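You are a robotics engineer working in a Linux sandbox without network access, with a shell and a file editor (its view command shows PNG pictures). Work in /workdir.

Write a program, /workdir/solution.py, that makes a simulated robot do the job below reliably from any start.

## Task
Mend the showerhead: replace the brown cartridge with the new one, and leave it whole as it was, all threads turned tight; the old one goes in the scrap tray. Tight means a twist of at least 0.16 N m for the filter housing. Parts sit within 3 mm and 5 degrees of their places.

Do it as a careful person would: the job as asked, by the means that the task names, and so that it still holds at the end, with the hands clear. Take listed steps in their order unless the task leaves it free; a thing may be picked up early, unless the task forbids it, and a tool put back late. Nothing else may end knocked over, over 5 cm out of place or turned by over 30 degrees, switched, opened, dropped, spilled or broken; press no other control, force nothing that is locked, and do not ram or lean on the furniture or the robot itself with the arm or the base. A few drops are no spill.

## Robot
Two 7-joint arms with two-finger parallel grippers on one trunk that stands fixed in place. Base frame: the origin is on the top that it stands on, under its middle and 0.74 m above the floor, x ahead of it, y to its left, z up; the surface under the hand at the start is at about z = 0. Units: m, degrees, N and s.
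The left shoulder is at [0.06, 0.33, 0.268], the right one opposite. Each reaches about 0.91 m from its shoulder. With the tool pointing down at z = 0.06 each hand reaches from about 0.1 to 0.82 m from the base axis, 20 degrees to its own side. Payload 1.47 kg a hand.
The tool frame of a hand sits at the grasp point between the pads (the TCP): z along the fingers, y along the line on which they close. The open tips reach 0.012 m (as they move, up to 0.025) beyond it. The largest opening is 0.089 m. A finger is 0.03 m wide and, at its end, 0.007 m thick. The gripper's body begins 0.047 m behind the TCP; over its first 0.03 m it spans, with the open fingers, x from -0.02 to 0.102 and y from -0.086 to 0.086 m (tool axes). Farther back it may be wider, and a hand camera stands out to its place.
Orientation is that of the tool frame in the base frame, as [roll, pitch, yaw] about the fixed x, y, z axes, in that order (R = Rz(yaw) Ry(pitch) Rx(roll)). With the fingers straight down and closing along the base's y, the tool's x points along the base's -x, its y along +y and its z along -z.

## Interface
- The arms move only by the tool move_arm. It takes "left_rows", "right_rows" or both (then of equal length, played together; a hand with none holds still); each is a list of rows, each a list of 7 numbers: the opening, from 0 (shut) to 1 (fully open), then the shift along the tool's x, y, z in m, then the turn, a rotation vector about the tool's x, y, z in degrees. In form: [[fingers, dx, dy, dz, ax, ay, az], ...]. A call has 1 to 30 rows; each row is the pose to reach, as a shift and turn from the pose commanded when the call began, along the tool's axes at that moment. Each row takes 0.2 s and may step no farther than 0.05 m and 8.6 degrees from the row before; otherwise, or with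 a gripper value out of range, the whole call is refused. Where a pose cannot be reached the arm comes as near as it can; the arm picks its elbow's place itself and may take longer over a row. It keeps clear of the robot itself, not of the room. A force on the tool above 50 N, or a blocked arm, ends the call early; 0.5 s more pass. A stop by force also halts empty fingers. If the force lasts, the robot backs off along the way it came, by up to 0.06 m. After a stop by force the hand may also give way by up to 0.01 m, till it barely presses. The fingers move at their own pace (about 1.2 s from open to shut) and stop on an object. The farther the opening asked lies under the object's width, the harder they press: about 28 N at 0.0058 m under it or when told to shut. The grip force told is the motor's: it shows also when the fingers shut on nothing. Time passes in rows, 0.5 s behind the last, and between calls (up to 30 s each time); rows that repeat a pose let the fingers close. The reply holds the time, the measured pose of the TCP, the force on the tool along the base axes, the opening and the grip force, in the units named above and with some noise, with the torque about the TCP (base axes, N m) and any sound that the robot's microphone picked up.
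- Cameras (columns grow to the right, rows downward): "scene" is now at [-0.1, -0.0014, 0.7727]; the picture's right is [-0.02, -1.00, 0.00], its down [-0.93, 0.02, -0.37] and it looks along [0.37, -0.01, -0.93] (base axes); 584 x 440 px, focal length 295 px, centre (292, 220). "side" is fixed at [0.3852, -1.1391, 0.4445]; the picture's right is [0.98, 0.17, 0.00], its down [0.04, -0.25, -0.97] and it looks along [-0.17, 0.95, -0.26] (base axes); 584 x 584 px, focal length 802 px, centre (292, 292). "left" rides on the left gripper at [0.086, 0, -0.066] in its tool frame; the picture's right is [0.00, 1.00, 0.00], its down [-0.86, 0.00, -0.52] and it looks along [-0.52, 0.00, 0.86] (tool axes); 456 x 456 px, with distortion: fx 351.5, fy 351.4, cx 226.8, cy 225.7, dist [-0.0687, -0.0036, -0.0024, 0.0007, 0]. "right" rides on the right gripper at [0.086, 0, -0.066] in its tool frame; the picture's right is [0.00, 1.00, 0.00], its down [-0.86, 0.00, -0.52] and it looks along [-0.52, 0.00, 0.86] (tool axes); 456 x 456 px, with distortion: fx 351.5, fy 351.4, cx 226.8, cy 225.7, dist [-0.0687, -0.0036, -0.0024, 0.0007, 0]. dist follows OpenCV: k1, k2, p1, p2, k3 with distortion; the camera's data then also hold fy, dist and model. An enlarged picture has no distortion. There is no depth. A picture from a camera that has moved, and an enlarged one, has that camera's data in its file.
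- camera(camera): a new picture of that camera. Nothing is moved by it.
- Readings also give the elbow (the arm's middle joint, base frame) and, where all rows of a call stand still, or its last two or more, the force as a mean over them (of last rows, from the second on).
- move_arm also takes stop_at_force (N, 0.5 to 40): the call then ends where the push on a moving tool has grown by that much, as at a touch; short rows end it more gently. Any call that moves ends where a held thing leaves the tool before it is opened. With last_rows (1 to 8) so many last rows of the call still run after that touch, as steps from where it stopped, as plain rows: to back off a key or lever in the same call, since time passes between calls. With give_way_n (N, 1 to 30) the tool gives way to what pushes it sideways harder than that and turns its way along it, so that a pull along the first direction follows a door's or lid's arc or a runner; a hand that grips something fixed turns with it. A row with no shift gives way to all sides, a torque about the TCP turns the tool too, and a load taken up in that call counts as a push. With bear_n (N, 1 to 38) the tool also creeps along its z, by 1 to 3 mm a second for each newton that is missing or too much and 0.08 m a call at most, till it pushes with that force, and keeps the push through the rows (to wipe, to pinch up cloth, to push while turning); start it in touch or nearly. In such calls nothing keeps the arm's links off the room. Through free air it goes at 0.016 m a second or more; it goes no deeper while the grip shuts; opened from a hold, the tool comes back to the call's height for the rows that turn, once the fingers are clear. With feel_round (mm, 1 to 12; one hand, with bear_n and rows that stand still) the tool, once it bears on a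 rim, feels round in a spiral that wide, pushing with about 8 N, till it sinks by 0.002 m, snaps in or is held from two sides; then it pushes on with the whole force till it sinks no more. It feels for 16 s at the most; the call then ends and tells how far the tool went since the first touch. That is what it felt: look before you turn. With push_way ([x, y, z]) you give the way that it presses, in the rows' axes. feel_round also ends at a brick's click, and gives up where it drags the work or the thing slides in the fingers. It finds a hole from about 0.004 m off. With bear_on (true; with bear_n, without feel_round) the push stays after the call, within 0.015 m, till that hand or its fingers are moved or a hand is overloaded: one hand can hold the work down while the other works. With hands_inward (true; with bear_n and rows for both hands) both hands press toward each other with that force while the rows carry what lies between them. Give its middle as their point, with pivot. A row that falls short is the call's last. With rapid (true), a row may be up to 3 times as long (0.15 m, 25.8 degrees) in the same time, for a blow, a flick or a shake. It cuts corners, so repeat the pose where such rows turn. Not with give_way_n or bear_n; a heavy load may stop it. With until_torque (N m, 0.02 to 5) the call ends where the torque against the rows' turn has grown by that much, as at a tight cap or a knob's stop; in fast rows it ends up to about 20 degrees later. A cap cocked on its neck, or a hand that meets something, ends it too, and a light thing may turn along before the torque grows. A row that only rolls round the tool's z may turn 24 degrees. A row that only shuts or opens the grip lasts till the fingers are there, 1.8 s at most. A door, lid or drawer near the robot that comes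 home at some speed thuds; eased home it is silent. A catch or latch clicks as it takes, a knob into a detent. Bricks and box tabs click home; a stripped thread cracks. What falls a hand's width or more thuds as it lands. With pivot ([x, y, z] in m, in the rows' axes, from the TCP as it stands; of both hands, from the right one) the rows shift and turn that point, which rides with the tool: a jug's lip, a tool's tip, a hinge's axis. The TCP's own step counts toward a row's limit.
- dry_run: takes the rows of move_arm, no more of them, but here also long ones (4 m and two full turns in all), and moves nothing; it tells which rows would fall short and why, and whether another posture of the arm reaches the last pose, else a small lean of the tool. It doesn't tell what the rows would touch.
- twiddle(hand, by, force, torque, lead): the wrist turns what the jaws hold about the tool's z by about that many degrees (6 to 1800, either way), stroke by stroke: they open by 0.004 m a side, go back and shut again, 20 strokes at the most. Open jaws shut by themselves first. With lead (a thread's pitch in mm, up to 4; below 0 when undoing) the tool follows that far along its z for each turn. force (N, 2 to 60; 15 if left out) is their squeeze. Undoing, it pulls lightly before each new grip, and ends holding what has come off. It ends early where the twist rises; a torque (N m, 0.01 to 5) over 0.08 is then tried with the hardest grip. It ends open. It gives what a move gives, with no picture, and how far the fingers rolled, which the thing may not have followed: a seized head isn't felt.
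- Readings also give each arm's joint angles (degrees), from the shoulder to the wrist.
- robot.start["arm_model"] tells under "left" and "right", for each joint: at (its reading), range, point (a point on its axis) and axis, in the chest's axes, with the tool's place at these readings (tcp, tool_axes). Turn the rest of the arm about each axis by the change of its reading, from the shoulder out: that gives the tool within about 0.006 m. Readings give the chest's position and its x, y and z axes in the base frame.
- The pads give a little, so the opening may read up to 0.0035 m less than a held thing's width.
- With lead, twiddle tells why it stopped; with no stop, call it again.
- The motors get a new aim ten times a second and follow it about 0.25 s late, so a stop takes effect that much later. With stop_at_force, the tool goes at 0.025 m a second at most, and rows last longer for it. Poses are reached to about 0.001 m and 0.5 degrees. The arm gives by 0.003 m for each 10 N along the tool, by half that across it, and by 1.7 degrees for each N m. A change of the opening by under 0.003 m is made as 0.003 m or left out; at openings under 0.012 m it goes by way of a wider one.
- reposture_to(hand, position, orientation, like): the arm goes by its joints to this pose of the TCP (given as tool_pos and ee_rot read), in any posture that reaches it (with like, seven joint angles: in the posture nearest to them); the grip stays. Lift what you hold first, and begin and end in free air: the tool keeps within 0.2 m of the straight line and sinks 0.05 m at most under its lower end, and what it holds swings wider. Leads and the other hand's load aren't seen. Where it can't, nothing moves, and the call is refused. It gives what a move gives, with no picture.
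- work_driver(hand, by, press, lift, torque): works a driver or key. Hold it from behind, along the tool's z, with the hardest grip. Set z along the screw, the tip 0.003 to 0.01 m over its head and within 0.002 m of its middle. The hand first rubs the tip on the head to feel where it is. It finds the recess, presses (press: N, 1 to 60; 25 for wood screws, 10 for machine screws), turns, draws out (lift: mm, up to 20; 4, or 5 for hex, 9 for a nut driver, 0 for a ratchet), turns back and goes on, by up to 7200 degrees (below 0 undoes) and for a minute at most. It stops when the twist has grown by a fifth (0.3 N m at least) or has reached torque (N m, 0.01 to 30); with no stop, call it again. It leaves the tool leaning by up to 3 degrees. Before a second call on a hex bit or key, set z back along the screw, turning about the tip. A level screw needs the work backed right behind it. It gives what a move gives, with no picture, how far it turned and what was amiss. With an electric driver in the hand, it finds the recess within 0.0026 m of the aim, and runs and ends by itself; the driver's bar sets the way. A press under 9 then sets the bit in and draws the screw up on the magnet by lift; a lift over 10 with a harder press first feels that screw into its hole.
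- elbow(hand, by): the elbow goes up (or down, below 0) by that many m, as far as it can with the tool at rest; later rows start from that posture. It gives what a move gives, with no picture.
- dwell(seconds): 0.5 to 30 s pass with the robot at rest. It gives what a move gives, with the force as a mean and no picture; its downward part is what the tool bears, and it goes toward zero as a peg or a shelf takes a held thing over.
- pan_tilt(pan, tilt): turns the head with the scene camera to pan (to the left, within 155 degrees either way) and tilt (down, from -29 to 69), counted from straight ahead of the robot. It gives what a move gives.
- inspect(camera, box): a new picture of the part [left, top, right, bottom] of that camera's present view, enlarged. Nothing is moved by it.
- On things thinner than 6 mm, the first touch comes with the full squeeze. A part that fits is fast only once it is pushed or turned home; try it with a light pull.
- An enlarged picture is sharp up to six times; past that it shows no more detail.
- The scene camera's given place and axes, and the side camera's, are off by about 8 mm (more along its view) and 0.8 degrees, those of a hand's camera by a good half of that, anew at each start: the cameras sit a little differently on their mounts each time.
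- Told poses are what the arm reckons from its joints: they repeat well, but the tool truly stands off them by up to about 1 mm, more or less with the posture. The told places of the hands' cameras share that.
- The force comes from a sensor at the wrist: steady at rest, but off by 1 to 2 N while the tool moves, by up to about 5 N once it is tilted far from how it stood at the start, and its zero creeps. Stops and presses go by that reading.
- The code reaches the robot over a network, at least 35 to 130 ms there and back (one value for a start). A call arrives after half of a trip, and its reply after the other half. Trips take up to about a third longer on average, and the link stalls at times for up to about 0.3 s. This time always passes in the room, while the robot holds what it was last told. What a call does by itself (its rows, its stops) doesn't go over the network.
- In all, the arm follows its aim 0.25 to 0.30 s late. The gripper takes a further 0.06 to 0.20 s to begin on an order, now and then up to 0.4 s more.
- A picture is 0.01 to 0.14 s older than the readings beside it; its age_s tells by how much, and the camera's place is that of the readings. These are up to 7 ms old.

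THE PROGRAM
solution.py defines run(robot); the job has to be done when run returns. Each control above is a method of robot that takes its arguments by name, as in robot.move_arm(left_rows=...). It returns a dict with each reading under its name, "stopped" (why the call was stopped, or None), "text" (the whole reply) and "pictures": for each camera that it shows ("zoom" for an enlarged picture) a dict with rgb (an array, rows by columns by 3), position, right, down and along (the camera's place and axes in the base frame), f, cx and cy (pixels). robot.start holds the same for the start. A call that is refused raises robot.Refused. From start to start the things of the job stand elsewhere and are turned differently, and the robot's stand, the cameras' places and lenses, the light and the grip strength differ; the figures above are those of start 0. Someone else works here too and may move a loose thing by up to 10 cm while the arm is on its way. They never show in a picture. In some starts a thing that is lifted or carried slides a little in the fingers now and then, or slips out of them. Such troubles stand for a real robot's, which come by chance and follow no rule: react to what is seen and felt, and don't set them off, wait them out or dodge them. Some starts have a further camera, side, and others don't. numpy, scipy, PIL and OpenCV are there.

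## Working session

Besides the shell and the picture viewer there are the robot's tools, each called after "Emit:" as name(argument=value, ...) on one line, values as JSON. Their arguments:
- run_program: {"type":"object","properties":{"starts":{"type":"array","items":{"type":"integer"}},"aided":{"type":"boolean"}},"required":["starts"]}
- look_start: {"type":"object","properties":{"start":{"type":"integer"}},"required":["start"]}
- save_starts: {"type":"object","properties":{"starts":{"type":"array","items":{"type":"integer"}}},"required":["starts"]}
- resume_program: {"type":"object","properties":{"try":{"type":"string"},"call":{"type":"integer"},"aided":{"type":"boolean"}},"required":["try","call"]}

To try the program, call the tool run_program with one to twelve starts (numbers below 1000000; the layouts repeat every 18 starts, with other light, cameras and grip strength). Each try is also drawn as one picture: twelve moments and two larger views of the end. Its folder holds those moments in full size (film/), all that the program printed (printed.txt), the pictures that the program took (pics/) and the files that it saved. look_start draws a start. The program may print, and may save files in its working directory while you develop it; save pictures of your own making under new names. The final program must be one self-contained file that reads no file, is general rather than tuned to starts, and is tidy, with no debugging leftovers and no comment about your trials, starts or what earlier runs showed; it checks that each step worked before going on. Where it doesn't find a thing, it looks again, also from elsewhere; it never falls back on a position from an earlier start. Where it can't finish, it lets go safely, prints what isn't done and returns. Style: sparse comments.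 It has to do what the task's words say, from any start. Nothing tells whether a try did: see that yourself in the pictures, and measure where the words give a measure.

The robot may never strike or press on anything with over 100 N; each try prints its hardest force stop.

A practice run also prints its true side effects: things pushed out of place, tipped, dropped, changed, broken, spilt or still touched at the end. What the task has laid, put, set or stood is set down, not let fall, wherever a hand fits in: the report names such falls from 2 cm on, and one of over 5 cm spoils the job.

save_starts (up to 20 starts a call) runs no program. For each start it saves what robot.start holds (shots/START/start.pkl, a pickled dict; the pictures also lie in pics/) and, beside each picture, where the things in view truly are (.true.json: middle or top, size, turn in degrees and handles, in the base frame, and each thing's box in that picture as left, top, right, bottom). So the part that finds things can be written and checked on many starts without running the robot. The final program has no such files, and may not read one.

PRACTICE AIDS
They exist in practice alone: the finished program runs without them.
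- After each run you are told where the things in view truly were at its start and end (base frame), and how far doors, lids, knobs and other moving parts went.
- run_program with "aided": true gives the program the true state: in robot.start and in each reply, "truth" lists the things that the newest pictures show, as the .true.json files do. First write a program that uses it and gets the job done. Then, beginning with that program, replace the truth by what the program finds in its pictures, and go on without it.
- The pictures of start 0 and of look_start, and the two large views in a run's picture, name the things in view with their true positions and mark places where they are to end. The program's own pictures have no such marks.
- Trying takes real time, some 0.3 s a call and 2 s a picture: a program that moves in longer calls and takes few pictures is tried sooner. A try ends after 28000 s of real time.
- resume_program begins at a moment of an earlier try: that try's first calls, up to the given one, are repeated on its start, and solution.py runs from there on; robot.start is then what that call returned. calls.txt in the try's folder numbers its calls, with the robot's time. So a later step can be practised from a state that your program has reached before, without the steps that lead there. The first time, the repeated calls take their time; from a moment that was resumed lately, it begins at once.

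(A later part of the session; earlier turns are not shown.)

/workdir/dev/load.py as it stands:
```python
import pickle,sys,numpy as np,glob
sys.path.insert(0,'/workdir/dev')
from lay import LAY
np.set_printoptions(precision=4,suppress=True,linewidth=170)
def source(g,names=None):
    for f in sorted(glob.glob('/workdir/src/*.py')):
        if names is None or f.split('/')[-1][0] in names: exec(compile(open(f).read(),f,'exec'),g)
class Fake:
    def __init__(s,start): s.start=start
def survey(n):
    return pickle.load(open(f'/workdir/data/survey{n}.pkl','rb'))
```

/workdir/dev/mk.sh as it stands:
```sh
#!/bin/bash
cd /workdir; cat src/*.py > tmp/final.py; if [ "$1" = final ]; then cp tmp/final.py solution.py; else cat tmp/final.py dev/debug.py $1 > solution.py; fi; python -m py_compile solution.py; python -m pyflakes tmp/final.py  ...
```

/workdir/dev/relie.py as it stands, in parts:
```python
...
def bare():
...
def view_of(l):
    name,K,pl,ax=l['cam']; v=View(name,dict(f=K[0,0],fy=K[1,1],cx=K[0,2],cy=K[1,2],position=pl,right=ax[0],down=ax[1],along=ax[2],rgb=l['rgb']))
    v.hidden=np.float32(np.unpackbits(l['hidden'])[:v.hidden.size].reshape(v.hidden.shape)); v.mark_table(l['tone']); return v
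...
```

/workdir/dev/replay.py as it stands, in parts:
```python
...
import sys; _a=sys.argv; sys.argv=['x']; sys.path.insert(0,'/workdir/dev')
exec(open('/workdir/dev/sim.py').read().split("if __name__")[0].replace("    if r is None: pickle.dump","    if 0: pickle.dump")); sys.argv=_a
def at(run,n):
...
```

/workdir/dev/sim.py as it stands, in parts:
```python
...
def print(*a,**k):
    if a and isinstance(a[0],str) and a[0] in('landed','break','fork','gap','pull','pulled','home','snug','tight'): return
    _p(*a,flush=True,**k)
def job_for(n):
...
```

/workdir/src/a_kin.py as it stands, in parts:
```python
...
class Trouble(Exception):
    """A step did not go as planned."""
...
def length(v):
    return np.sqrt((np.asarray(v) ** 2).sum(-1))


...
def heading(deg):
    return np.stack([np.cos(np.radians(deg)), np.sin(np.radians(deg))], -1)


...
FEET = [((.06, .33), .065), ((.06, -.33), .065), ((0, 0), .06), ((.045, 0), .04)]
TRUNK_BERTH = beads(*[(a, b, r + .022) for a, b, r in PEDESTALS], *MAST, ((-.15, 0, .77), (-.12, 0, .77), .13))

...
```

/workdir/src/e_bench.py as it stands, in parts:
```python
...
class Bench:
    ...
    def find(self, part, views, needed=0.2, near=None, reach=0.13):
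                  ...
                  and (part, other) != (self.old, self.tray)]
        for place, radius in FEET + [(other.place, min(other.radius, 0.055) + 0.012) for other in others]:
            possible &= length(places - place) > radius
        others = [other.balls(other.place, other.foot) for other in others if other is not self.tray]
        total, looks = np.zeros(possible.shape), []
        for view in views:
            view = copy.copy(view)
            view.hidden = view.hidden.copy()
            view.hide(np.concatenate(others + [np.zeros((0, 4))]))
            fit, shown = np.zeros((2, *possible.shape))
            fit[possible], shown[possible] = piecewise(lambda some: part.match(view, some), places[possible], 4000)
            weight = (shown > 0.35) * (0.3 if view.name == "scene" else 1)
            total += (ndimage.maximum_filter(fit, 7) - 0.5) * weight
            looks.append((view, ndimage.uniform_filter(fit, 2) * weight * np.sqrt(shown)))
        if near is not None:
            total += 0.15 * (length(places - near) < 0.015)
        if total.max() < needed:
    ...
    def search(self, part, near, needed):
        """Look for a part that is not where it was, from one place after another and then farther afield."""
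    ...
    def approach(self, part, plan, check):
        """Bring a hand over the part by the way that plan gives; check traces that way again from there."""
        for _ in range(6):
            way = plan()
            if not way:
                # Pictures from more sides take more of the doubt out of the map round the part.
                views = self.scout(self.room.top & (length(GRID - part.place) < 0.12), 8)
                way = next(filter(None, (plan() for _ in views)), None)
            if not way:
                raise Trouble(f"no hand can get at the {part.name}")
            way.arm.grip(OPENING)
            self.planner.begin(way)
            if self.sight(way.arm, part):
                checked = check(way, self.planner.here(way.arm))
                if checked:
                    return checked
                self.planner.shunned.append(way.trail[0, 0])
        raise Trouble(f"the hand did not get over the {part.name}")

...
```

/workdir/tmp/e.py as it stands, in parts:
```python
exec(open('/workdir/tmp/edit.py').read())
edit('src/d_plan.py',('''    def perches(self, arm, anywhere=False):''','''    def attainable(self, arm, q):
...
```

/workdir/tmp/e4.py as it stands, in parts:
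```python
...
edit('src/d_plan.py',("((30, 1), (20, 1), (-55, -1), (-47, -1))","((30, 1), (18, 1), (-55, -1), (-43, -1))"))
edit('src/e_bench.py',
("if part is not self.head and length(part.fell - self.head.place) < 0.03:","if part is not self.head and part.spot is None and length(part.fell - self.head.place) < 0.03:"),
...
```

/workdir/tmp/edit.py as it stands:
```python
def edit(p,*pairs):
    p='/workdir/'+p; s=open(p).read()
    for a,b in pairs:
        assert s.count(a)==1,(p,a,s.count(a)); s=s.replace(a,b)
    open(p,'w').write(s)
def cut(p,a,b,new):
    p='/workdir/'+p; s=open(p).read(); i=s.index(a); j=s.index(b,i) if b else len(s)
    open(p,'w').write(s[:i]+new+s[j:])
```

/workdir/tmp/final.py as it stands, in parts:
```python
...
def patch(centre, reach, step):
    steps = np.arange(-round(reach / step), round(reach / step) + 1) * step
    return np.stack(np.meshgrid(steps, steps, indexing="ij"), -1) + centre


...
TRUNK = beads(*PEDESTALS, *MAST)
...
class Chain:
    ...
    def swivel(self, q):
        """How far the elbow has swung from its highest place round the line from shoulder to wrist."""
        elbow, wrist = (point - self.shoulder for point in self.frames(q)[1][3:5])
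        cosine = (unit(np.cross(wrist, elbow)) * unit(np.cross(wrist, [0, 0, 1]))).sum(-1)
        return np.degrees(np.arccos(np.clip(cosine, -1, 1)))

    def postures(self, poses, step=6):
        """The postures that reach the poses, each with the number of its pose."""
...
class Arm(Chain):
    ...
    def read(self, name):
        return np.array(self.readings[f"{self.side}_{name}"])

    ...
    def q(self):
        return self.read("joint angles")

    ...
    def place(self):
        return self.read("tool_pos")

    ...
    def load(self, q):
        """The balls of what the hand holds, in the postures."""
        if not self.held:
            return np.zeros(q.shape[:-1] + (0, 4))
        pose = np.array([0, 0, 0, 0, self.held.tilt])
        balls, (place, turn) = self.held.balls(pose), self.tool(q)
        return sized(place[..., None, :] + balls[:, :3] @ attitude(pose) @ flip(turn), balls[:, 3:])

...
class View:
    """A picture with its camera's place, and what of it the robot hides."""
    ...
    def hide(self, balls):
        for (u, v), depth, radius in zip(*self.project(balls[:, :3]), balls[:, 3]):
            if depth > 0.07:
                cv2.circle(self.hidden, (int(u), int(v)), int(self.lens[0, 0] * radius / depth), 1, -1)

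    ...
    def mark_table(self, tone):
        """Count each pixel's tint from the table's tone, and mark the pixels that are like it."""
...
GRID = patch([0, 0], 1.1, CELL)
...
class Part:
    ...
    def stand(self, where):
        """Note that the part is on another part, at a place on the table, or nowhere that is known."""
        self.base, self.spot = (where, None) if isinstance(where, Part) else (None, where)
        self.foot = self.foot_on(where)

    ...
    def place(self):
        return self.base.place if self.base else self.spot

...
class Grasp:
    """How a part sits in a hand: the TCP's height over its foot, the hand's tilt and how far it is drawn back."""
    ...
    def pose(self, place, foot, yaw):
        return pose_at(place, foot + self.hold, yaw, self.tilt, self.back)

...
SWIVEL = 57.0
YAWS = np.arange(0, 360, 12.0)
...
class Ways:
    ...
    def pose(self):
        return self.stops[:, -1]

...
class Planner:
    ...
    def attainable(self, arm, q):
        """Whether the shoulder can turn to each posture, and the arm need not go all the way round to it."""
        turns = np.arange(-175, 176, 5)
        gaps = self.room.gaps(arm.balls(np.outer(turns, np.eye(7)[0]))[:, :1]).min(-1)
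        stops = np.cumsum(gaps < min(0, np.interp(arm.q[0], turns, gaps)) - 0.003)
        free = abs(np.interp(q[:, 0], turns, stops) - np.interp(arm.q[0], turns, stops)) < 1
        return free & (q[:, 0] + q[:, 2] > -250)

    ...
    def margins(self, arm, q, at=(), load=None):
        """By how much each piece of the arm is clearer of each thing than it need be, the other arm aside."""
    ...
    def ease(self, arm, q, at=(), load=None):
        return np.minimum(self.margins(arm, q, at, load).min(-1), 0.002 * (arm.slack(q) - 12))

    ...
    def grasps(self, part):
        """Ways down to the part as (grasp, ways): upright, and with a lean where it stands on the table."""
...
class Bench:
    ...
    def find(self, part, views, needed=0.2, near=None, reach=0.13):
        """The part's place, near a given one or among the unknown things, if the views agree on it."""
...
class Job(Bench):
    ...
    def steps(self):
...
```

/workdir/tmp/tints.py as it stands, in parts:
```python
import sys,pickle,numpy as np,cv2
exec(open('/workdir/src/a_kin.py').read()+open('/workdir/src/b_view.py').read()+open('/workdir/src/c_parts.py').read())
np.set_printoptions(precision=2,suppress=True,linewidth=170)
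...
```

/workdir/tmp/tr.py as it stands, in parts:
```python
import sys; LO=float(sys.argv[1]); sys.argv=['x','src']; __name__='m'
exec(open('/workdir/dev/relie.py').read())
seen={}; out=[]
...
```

View /workdir/tmp/v.png

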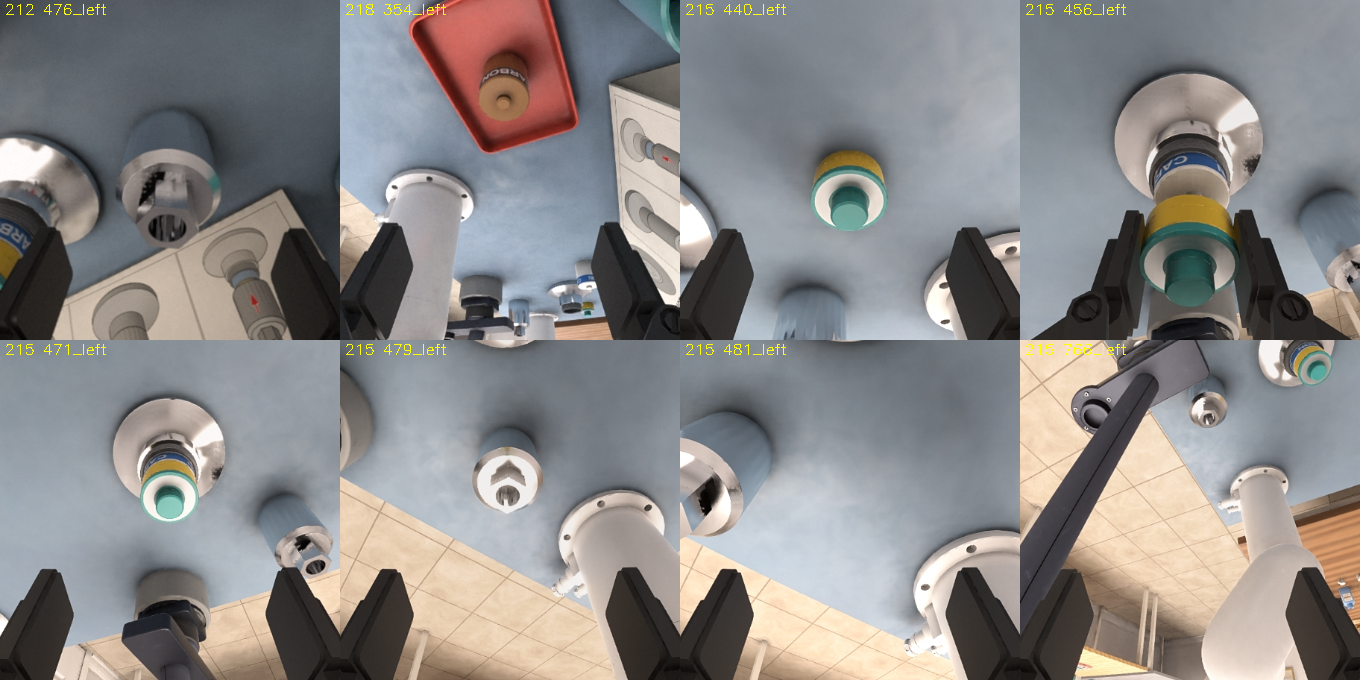

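```bash
cd /workdir && cut -c1-220 dev/sim.py && cut -c1-200 dev/fake.py | head -50; ls data | head -40 | tr '\n' ' '
```

```text
"""offline kinematic run of the whole job: python dev/sim.py n [n...]"""
from load import *
import time, fake, traceback
g=globals(); source(g)
T0=time.process_time()
class Kin:
    class Refused(Exception): pass
    def __init__(s,st,rd):
        s.start=st; s.ch={k:Chain(k,st['arm_model'][k]['range']) for k in('left','right')}
        s.q={k:np.array(rd[k+'_joint angles'],float) for k in s.ch}; s.n=0; s.rng=np.random.default_rng(1); s.gap={k:0.089 for k in s.ch}
    def reply(s):
        s.n+=1; r=dict(stopped=None,text='')
        for k,c in s.ch.items():
            p,R=c.tool(s.q[k]); r[k+'_tool_pos']=p; r[k+'_ee_rot']=Rotation.from_matrix(R).as_euler('xyz',degrees=True); r[k+'_joint angles']=s.q[k].copy()
            r[k+'_force']=np.zeros(3); r[k+'_ft_torque']=np.zeros(3); r[k+'_finger_gap']=s.gap[k]; r[k+'_grip_force']=28
        return r
    def move_arm(s,**k):
        for side,c in s.ch.items():
            rows=k.get(side+'_rows')
            if rows:
                p,R=c.tool(s.q[side])
                for row in rows:
                    R2=R@Rotation.from_rotvec(row[4:],degrees=True).as_matrix()
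                    pose=np.array([*(p+R@row[1:4]),math.degrees(math.atan2(R2[0,1],-R2[1,1])),math.degrees(math.atan2(-R2[2,0],-R2[2,2]))])
                    for _ in range(2): s.q[side]=c.follow(s.q[side],pose)
                    if c.slack(s.q[side])<2: print('   !! joint limit',side,s.q[side].round())
        return s.reply()
    def reposture_to(s,hand,position,orientation,like):
        c=s.ch[hand]; q=np.array(like); p,R=c.tool(q)
        s.q[hand]=q; return s.reply()
    def dwell(s,**k): return s.reply()
def wrapm(cls,name,after):
    f=getattr(cls,name)
    def h(self,*a,**k):
        t=time.process_time(); r=f(self,*a,**k); after(self,a,r,time.process_time()-t); return r
    setattr(cls,name,h)
V=len(sys.argv)>1 and sys.argv[-1]=='v'
def routed(s,a,r,t):
    if r is None or t>1.5: print('   route',a[0].side,None if r is None else len(r),'%.1fs'%t,a[0].q.round(),np.array(a[1])[:1].round(),len(a[1]))
    if r is None: pickle.dump((N,[x.q for x in s.arms],[(p.place,p.foot) for p in s.parts],a[0].side,a[1]),open('/workdir/tmp/fail_%d_%d.pkl'%(N,s.arms[0].robot.n),'wb'))
wrapm(Planner,'route',routed)
wrapm(Planner,'transfer',lambda s,a,r,t: (V or t>8 or not r or r.ease[0]<0.006) and print('  transfer',a[0].name,r and (r.arm.side,getattr(r.where,'name',r.where),'tilt',r.held.tilt,'swing'*bool(r.onward),'ease %.3f'%r.e
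def land(a,z,f,d=0): a.level(z); return z
Arm.land=land; Arm.bear=lambda *a:True
def grip(a,o):
    a.opening=o; a.robot.gap[a.side]=o if o>0.045 else 0.0575; a.call('dwell'); return a.robot.gap[a.side]
Arm.grip=grip; Arm.holds=True; Bench.look=lambda *a:None; Bench.find=lambda *a,**k:1; Vitamin.hub=lambda *a:1; Bench.sight=lambda *a,**k:True
_p=print
def print(*a,**k):
    if a and isinstance(a[0],str) and a[0] in('landed','break','fork','gap','pull','pulled','home','snug','tight'): return
    _p(*a,flush=True,**k)
def job_for(n):
    global N; N=n
    st,rd,arms,room,Vs=fake.world(g,n)
    robot=Kin(st,st); job=Job(robot); job.call('dwell')
    for a in job.arms: a.tare()
    def survey(wanted):
        job.room=room
        for p in wanted: p.stand(np.array(LAY[n][p.name]))
        room.clear([(p.place,p.radius) for p in wanted])
        job.planner=Planner(job.arms,room,job.parts)
        for a in job.arms: job.rise(a,0.325)
        t=time.process_time(); job.planner.chart(); V and print('chart',len(job.planner.places),time.process_time()-t)
    job.survey=survey
    return job
if __name__=='__main__':
  for n in [int(x) for x in sys.argv[1:] if x!='v']:
    t=time.process_time(); job=job_for(n); print('== layout',n)
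    job.screw_on=lambda: job.release(job.over_housing()[0])
    job.unscrew=lambda:(job.make_room(),print('  bench',job.home,job.bench),job.screw_on())
    try:
        for name,step in job.steps():
            if V: print(' ',name)
            step()
        print('   done %.0fs'%(time.process_time()-t))
    except Trouble as e: print('   FAILED',name,e)
from load import *
import time
def world(g,n):
    G=type('G',(),g); st,log=survey(n); rd=dict(st); robot=Fake(st)
    arms=[g['Arm'](robot,rd,s) for s in('left','right')]; M={a.side:g['Mount'](a) for a in arms}
    View,GRID=g['View'],g['GRID']
    for s in M: M[s].correct(View(s,st['pictures'][s]))
    V=[]
    for c,p,r in log[:-1]:
        rd.update(r); v=View(c,p)
        if c in M: v=M[c].correct(v)
        v.hide(np.vstack([g['TRUNK']]+[a.body[a.link<6] if a.side==c else a.body for a in arms])); V.append(v)
    near=GRID[(abs(GRID[...,0]-0.1)<0.12)&(abs(GRID[...,1])<0.3)]
    tone=np.median(np.concatenate([v.tones(near) for v in V[:5]]),0)
    for v in V[:5]: v.mark_table(tone)
    room=g['Room'](V[:5])
    for v in V[5:]: v.mark_table(np.median(v.tones(GRID[room.space>0.02]),0)); room.carve(v)
    room.clear()
    for a in arms: a.tare()
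    return st,rd,arms,room,V
def parts(g):
    Part,Head,Tray=g['Part'],g['Head'],g['Tray']
    head=Head("spray head",g['PALE'],0.055,(0.01,0.01),0.024,0.099,0.0575)
    housing=Part("housing",g['PALE'],0.029,(0.066,0.066),0.087,0.055,0.0575,0.044); housing.base=head
    old=Part("brown",g['BROWN'],0.021,(0.048,0.048),0.054,0.056,0.041,0.024); old.base=head
    new=Part("new cartridge",g['PALE'],0.021,(0,0.048),0.054,0.056,0.041,0.024)
    tray=Tray("scrap tray",g['RED'],0.09,(0,0),0.022)
    return head,housing,old,new,tray
pans0.pkl pans1.pkl pans10.pkl pans11.pkl pans12.pkl pans13.pkl pans14.pkl pans15.pkl pans16.pkl pans17.pkl pans2.pkl pans3.pkl pans4.pkl pans5.pkl pans6.pkl pans7.pkl pans8.pkl pans9.pkl survey0.pkl survey1.pkl survey10.pkl survey11.pkl survey12.pkl survey13.pkl survey14.pkl survey15.pkl survey16.pkl survey17.pkl survey2.pkl survey3.pkl survey4.pkl survey5.pkl survey6.pkl survey7.pkl survey8.pkl survey9.pkl 
```

```bash
cd /workdir/dev && cat > ../tmp/g215.py <<'E'
import sys; sys.argv=['x']; sys.path.insert(0,'/workdir/dev')
exec(open('/workdir/dev/sim.py').read().split("if __name__")[0])
job=job_for(17); job.steps()[0][1](); P=job.planner
job.head.stand(np.array([0.191,-0.081])); job.new.stand(job.head); job.old.stand(job.tray); H=job.housing; H.stand(np.array([0.044,-0.086]))
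print([(h.tilt,w.arm.side,len(w),round(w.ease.max(initial=0),4)) for h,w in P.grasps(H)])
h=job.room.height; i=np.argmin(abs(GRID[:,0,0]+0.05)); j=np.argmin(abs(GRID[0,:,1]+0.2))
print((h[i:i+20:2,j:j+26:2]*100).round().astype(int))
for arm in job.arms:
  for tilt in (0,15,30,45,-15):
    held=Grasp(H,0.055+0.0001*abs(tilt),tilt); poses=held.pose(H.place,0,YAWS); q,ix=arm.postures(poses,12)
    if not len(q): continue
    m=P.margins(arm,q,[H.place]); e=np.minimum(P.ease(arm,q,[H.place]),0.002*(SWIVEL-arm.swivel(q))); e[~P.attainable(arm,q)]=-1; b=e.argmax()
    nf=(arm.link>=5).sum(); nm=(arm.link>=2).sum(); n1=(arm.link==1).sum()
    names=['self']*nf+['trunk']*nm+['table']*(nm-4)+['room1']*3*n1+['osh']*nm+['room']*nm+['wall']*nm+['shelf']*nm; names+=['post']*(m.shape[1]-len(names))
    k=m[b].argmin(); print(arm.side,tilt,'best %.3f'%e[b],'yaw',poses[ix[b],3],names[k],k-names.index(names[k]),'%.3f'%m[b,k],'swivel %.0f'%arm.swivel(q[b]),(e>0).sum())
E
python ../tmp/g215.py
```

```text
[(0, 'left', 38, np.float64(0.0049)), (0, 'right', 9, np.float64(0.0013)), (15, 'left', 45, np.float64(0.0256)), (15, 'right', 11, np.float64(0.0107))]
[[0 0 0 0 0 0 0 0 0 0 0 0 0]
 [0 0 0 0 0 0 0 0 0 0 0 0 0]
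 [0 0 0 0 0 0 0 0 0 0 0 0 0]
 [0 0 0 0 0 0 0 0 0 0 0 0 0]
 [0 0 0 0 0 0 0 0 0 0 0 0 0]
 [0 0 0 0 0 0 0 0 0 0 0 0 0]
 [0 0 0 0 0 0 0 0 0 0 0 0 0]
 [0 0 0 0 0 0 0 0 0 0 0 0 0]
 [0 0 0 0 0 0 0 0 0 0 0 0 0]
 [0 0 0 0 0 0 0 0 0 0 0 0 0]]
left 0 best 0.005 yaw 252.0 trunk 33 0.005 swivel 23 53
left 15 best 0.026 yaw 288.0 trunk 36 0.026 swivel 2 61
left 30 best 0.021 yaw 312.0 trunk 38 0.021 swivel 18 37
left 45 best 0.020 yaw 312.0 trunk 38 0.020 swivel 16 20
left -15 best 0.006 yaw 84.0 trunk 32 0.006 swivel 33 16
right 0 best 0.005 yaw 252.0 trunk 33 0.005 swivel 45 30
right 15 best 0.023 yaw 300.0 trunk 33 0.026 swivel 1 88
right 30 best 0.010 yaw 324.0 trunk 38 0.013 swivel 3 15
right 45 best 0.004 yaw 336.0 trunk 38 0.004 swivel 19 3
right -15 best 0.006 yaw 84.0 trunk 32 0.006 swivel 5 27
```

```bash
cd /workdir && awk '$1>=440 && $1<=470' runs/054_start215/calls.txt | tr '\n' ';' | cut -c1-900; echo; cat > tmp/r215.py <<'E'
import sys; sys.argv=['x','src']; __name__='m'
exec(open('/workdir/dev/relie.py').read())
import json,os
def view(run,name):
    j=json.load(open(f'/workdir/runs/{run}/pics/{name}.json')); j['rgb']=cv2.cvtColor(cv2.imread(f'/workdir/runs/{run}/pics/{name}.png'),cv2.COLOR_BGR2RGB)
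    if 'f' not in j: print(j.keys())
    v=View(name.split('_')[1],j); cells=patch([0.2,-0.2],0.06,0.01).reshape(-1,2)
    v.hide(TRUNK); t=v.tint.reshape(-1,3); v.mark_table(np.median(t[t[:,0]>0.1],0)); return v
b=bare(); b.head.stand(np.array([0.191,-0.081])); near=np.array([0.07,-0.17])
names=[os.path.basename(f)[:-5] for f in sorted(glob.glob('/workdir/runs/054_start215/pics/*.json'),key=lambda f:int(os.path.basename(f).split('_')[0]))]
for n in names[names.index('479_left'):][:6]:
    v=view('054_start215',n); print(n,v.place.round(3),b.find(b.housing,[v],near=near),b.find(b.housing,[v],0.3,near,0.25))
ims=[]
for n in names[names.index('481_left'):][:4]:
    im=cv2.resize(cv2.imread(f'/workdir/runs/054_start215/pics/{n}.png'),(340,340)); cv2.putText(im,n,(4,14),0,0.5,(0,255,255),1); ims.append(im)
c=[f for f in sorted(glob.glob('/workdir/runs/054_start212/pics/*left.json')+glob.glob('/workdir/runs/054_start212/pics/*right.json')) if np.linalg.norm(np.array(json.load(open(f))['position'][:2])-(0.109,0.541))<0.2 and 0.2<json.load(open(f))['position'][2]<0.3]
print(c)
for f in (c+c+c+c)[:4]:
    im=cv2.resize(cv2.imread(f[:-5]+'.png'),(340,340)); cv2.putText(im,'212 '+os.path.basename(f),(4,14),0,0.5,(0,255,255),1); ims.append(im)
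cv2.imwrite('/workdir/tmp/v.png',np.vstack([np.hstack(ims[:4]),np.hstack(ims[4:])]))
E
python tmp/r215.py
```

```text
440 646.9 s reposture_to;441 648.3 s reposture_to;442 649.8 s reposture_to;443 649.9 s camera;444 651.9 s reposture_to;445 652.0 s camera;446 654.3 s reposture_to;447 655.9 s reposture_to;448 657.9 s reposture_to;449 658.0 s camera;450 660.8 s reposture_to;451 662.0 s reposture_to;452 662.2 s camera;453 664.5 s reposture_to;454 665.9 s reposture_to;455 667.3 s reposture_to;456 668.5 s reposture_to;457 670.0 s reposture_to;458 670.1 s camera;459 672.3 s reposture_to;460 673.8 s reposture_to;461 675.4 s reposture_to;462 676.9 s reposture_to;463 678.4 s reposture_to;464 678.5 s camera;465 680.7 s reposture_to;466 680.8 s camera;467 683.0 s reposture_to;468 684.4 s reposture_to;469 684.6 s camera;470 686.2 s move_arm;

479_left [ 0.139 -0.119  0.257] [ 0.0654 -0.1724] None
481_left [ 0.139 -0.12   0.18 ] [ 0.0878 -0.2492] [ 0.0878 -0.2492]
489_left [ 0.117 -0.107  0.495] [ 0.0442 -0.0796] [ 0.0442 -0.0796]
491_left [ 0.178 -0.181  0.368] [ 0.0416 -0.0818] [ 0.0416 -0.0818]
496_left [-0.027 -0.207  0.474] [ 0.046  -0.0824] [ 0.046  -0.0824]
499_left [-0.01  -0.101  0.491] [ 0.0482 -0.0852] [ 0.0482 -0.0852]
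['/workdir/runs/054_start212/pics/209_left.json', '/workdir/runs/054_start212/pics/213_left.json', '/workdir/runs/054_start212/pics/240_left.json', '/workdir/runs/054_start212/pics/325_left.json', '/workdir/runs/054_start212/pics/340_left.json', '/workdir/runs/054_start212/pics/472_left.json', '/workdir/runs/054_start212/pics/489_left.json']
```

View /workdir/tmp/v.png

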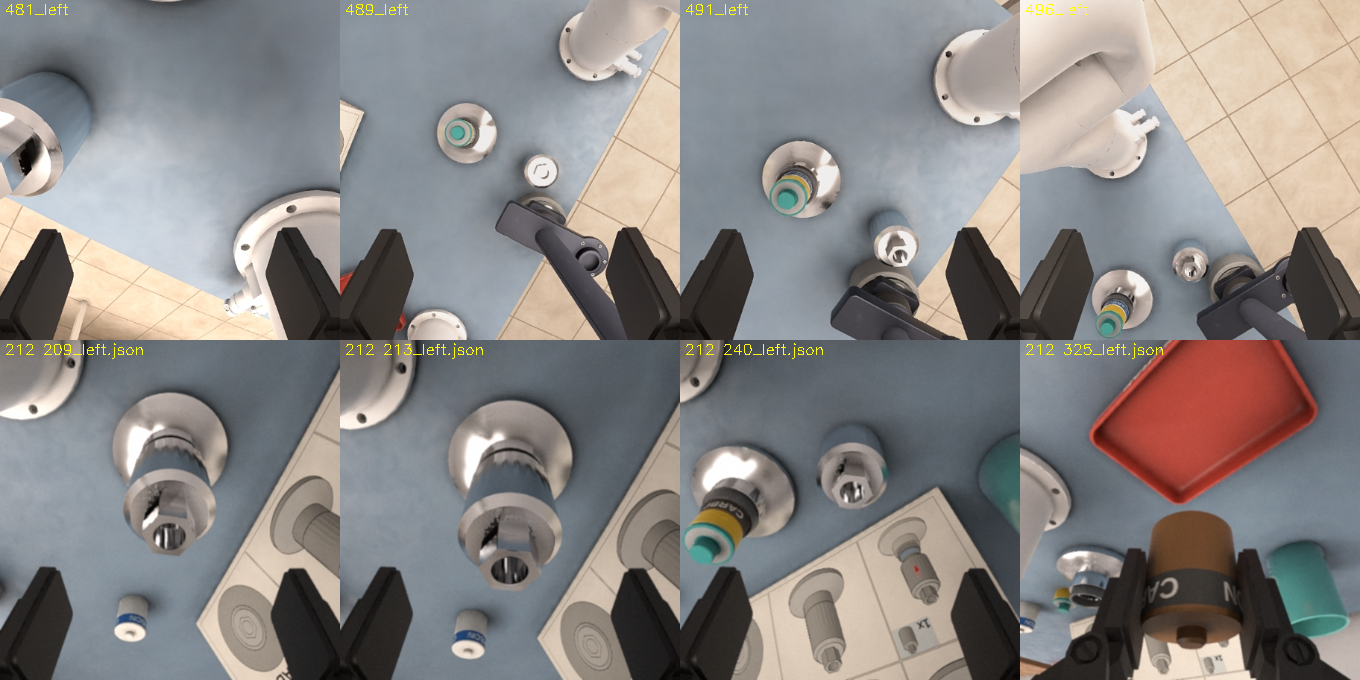

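```bash
cd /workdir && cp -r src bak/src_054 && python - <<'E'
exec(open('tmp/edit.py').read())
edit('src/a_kin.py',
("TRUNK_BERTH = ","FLANGES = np.array([[*place + 0.051 * way, 0.005, 0.015] for place, _ in FEET[:2] for way in heading(range(0, 360, 20))])\nTRUNK_BERTH = "))
edit('src/e_bench.py',
("view.hide(np.concatenate(others + [np.zeros((0, 4))]))","view.hide(np.concatenate(others + [FLANGES]))"),
("""            if not way:
                raise Trouble(f"no hand can get at the {part.name}")""",
"""            if not way:
                with suppress(Lost):
                    self.search(part.base or part, part.place, 0.6)
                raise Trouble(f"no hand can get at the {part.name}")"""))
E
awk 'length>120{print FILENAME": "length}' src/*.py
cat > tmp/reg.py <<'E'
import sys; D,K=sys.argv[1],sys.argv[2]; sys.argv=['x',D]; __name__='m'
exec(open('/workdir/dev/relie.py').read())
out={}; rng=np.random.default_rng(0)
for f in sorted(glob.glob('/workdir/runs/04[0-8]*/looks.pkl')):
    for l in pickle.load(open(f,'rb')):
        T={t['name']:t for t in l.get('truth') or [] if 'centre' in t}; t=T.get(l['name'])
        if not t or l.get('tone') is None or t.get('tilt') or t['centre'][2]>0.046: continue
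        c=np.array(t['centre'][:2])
        if min(length(c-[.06,y]) for y in(.33,-.33))>0.2: continue
        b=bare(); part=[p for p in b.parts if p.name==l['name']][0]
        if part is not b.head and 'spray head' in T: b.head.stand(np.array(T['spray head']['centre'][:2]))
        if l['foot']>0.01: continue
        r=b.find(part,[view_of(l)],near=c+rng.normal(0,0.003,2))
        out[f.split('/')[-2],l['n'],l['name']]=None if r is None else round(float(1000*length(r-c)),1)
pickle.dump(out,open(f'/workdir/tmp/reg_{K}.pkl','wb'))
E
export OMP_NUM_THREADS=1 OPENBLAS_NUM_THREADS=1; python tmp/reg.py bak/src_054 a & python tmp/reg.py src b; wait
python - <<'E'
import pickle
a,b=(pickle.load(open(f'/workdir/tmp/reg_{k}.pkl','rb')) for k in 'ab'); print(len(a))
print([(k,a[k],b[k]) for k in a if (a[k] is None)!=(b[k] is None) or a[k] is not None and abs(a[k]-b[k])>1])
E
python tmp/r215.py | head -3; python dev/relie.py src 'filter housing' lying | tr ';' '\n' | grep "start13#288"
python - <<'E'
import cv2,numpy as np
ims=[cv2.resize(cv2.imread(f'/workdir/runs/054_start212/pics/340_left.png'),(400,400)),cv2.resize(cv2.imread('/workdir/runs/054_start216/film.png')[600:],(1280,400))]
cv2.imwrite('/workdir/tmp/v.png',np.hstack(ims))
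E
```

```text
src/a_kin.py: 121
525
[(('042_start45', 253, 'scrap tray'), 2.1, 0.7), (('047_start135', 251, 'scrap tray'), 4.0, 2.7)]
479_left [ 0.139 -0.119  0.257] [ 0.0654 -0.1724] None
481_left [ 0.139 -0.12   0.18 ] None None
489_left [ 0.117 -0.107  0.495] [ 0.0442 -0.0796] [ 0.0442 -0.0796]
 start13#288 z0.16 MISS
```

View /workdir/tmp/v.png

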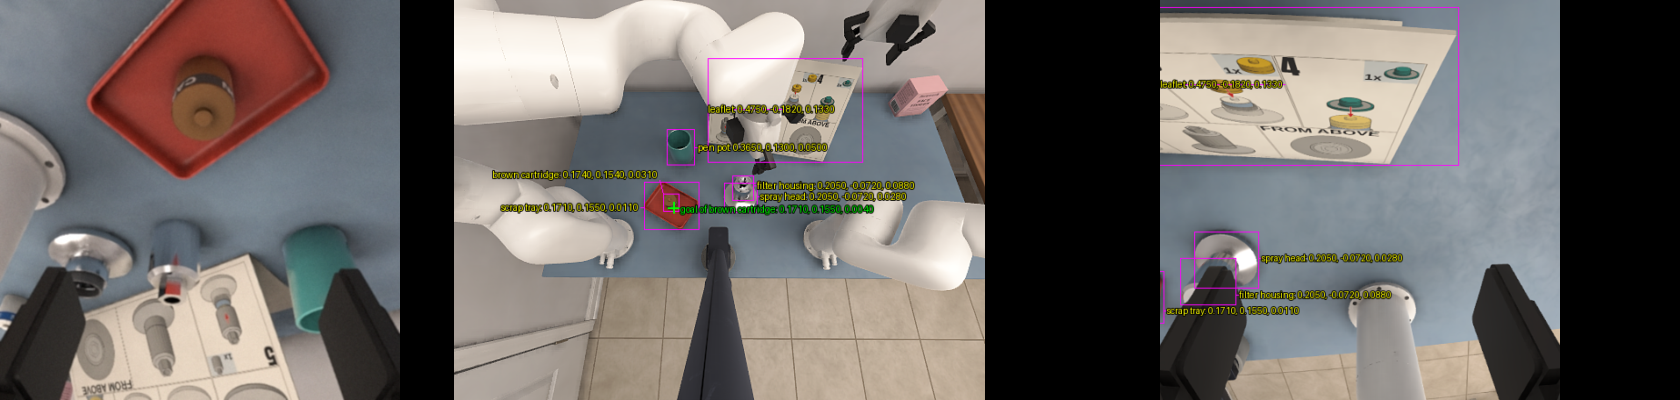

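```bash
cd /workdir && python - <<'E'
exec(open('tmp/edit.py').read())
edit('src/a_kin.py',("FLANGES = np.array([[*place + 0.051 * way, 0.005, 0.015] for place, _ in FEET[:2] for way in heading(range(0, 360, 20))])",
"FLANGES = np.array([[*place + .051 * way, .005, .015] for place, _ in FEET[:2] for way in heading(range(0, 360, 20))])"))
E
dev/mk.sh final; awk 'length>120' solution.py | wc -l; cmp solution.py tmp/final.py && echo clean; python -c "import solution as s; print(s.FLANGES.shape, s.FLANGES[[0,18]])"; cp -r src bak/src_055
```

```text
1877 tmp/final.py
0
clean
(36, 4) [[ 0.111  0.33   0.005  0.015]
 [ 0.111 -0.33   0.005  0.015]]
```

Emit:
run_program(starts=[215,208])

```text
start 215: the program ran to its end; ended at 898 s after 604 calls; force stops 0; side effects: none; picture: runs/055_start215/film.png
truly, at the start (base frame, m): spray head middle [0.079, 0.144, 0.028], turned -123.0 degrees; new cartridge middle [0.216, 0.087, 0.027], turned 152.0 degrees; filter housing middle [0.079, 0.144, 0.088], turned -123.0 degrees; scrap tray top [0.219, 0.329, 0.004], turned -38.0 degrees; pen pot middle [0.365, 0.53, 0.05], turned -97.0 degrees; leaflet middle [0.474, 0.186, 0.133], turned -89.0 degrees; scrap tray middle [0.219, 0.329, 0.011], turned -38.0 degrees; pen pot middle [0.585, 0.83, 0.05], turned -99.0 degrees
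truly, at the end (base frame, m): spray head middle [0.08, 0.143, 0.028], turned -109.0 degrees; new cartridge middle [0.08, 0.143, 0.051], turned 135.0 degrees; filter housing middle [0.08, 0.143, 0.088], turned 65.0 degrees; brown cartridge middle [0.217, 0.332, 0.031], turned -79.0 degrees; scrap tray top [0.219, 0.329, 0.004], turned -38.0 degrees; scrap tray middle [0.219, 0.329, 0.011], turned -38.0 degrees; pen pot middle [0.365, 0.53, 0.05], turned -97.0 degrees; pen pot middle [0.585, 0.83, 0.05], turned -99.0 degrees; leaflet middle [0.474, 0.186, 0.133], turned -89.0 degrees

start 208: the program ran to its end; ended at 792 s after 558 calls; force stops 0; side effects: none; picture: runs/055_start208/film.png
truly, at the start (base frame, m): spray head middle [0.187, 0.247, 0.028], turned -71.0 degrees; new cartridge middle [0.276, 0.002, 0.027], turned -178.0 degrees; filter housing middle [0.187, 0.247, 0.088], turned -71.0 degrees; scrap tray top [0.21, 0.478, 0.004], turned -102.0 degrees; pen pot middle [0.365, 0.53, 0.05], turned -97.0 degrees; scrap tray middle [0.21, 0.478, 0.011], turned -102.0 degrees; leaflet middle [0.475, 0.18, 0.133], turned -82.0 degrees
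truly, at the end (base frame, m): spray head middle [0.185, 0.246, 0.028], turned -64.0 degrees; new cartridge middle [0.186, 0.247, 0.051], turned -141.0 degrees; filter housing middle [0.185, 0.246, 0.088], turned -169.0 degrees; brown cartridge middle [0.21, 0.479, 0.031], turned -168.0 degrees; scrap tray top [0.21, 0.478, 0.004], turned -102.0 degrees; leaflet middle [0.475, 0.18, 0.133], turned -82.0 degrees; scrap tray middle [0.21, 0.478, 0.011], turned -102.0 degrees; pen pot middle [0.365, 0.53, 0.05], turned -97.0 degrees; pen pot middle [0.585, 0.83, 0.05], turned -99.0 degrees
```

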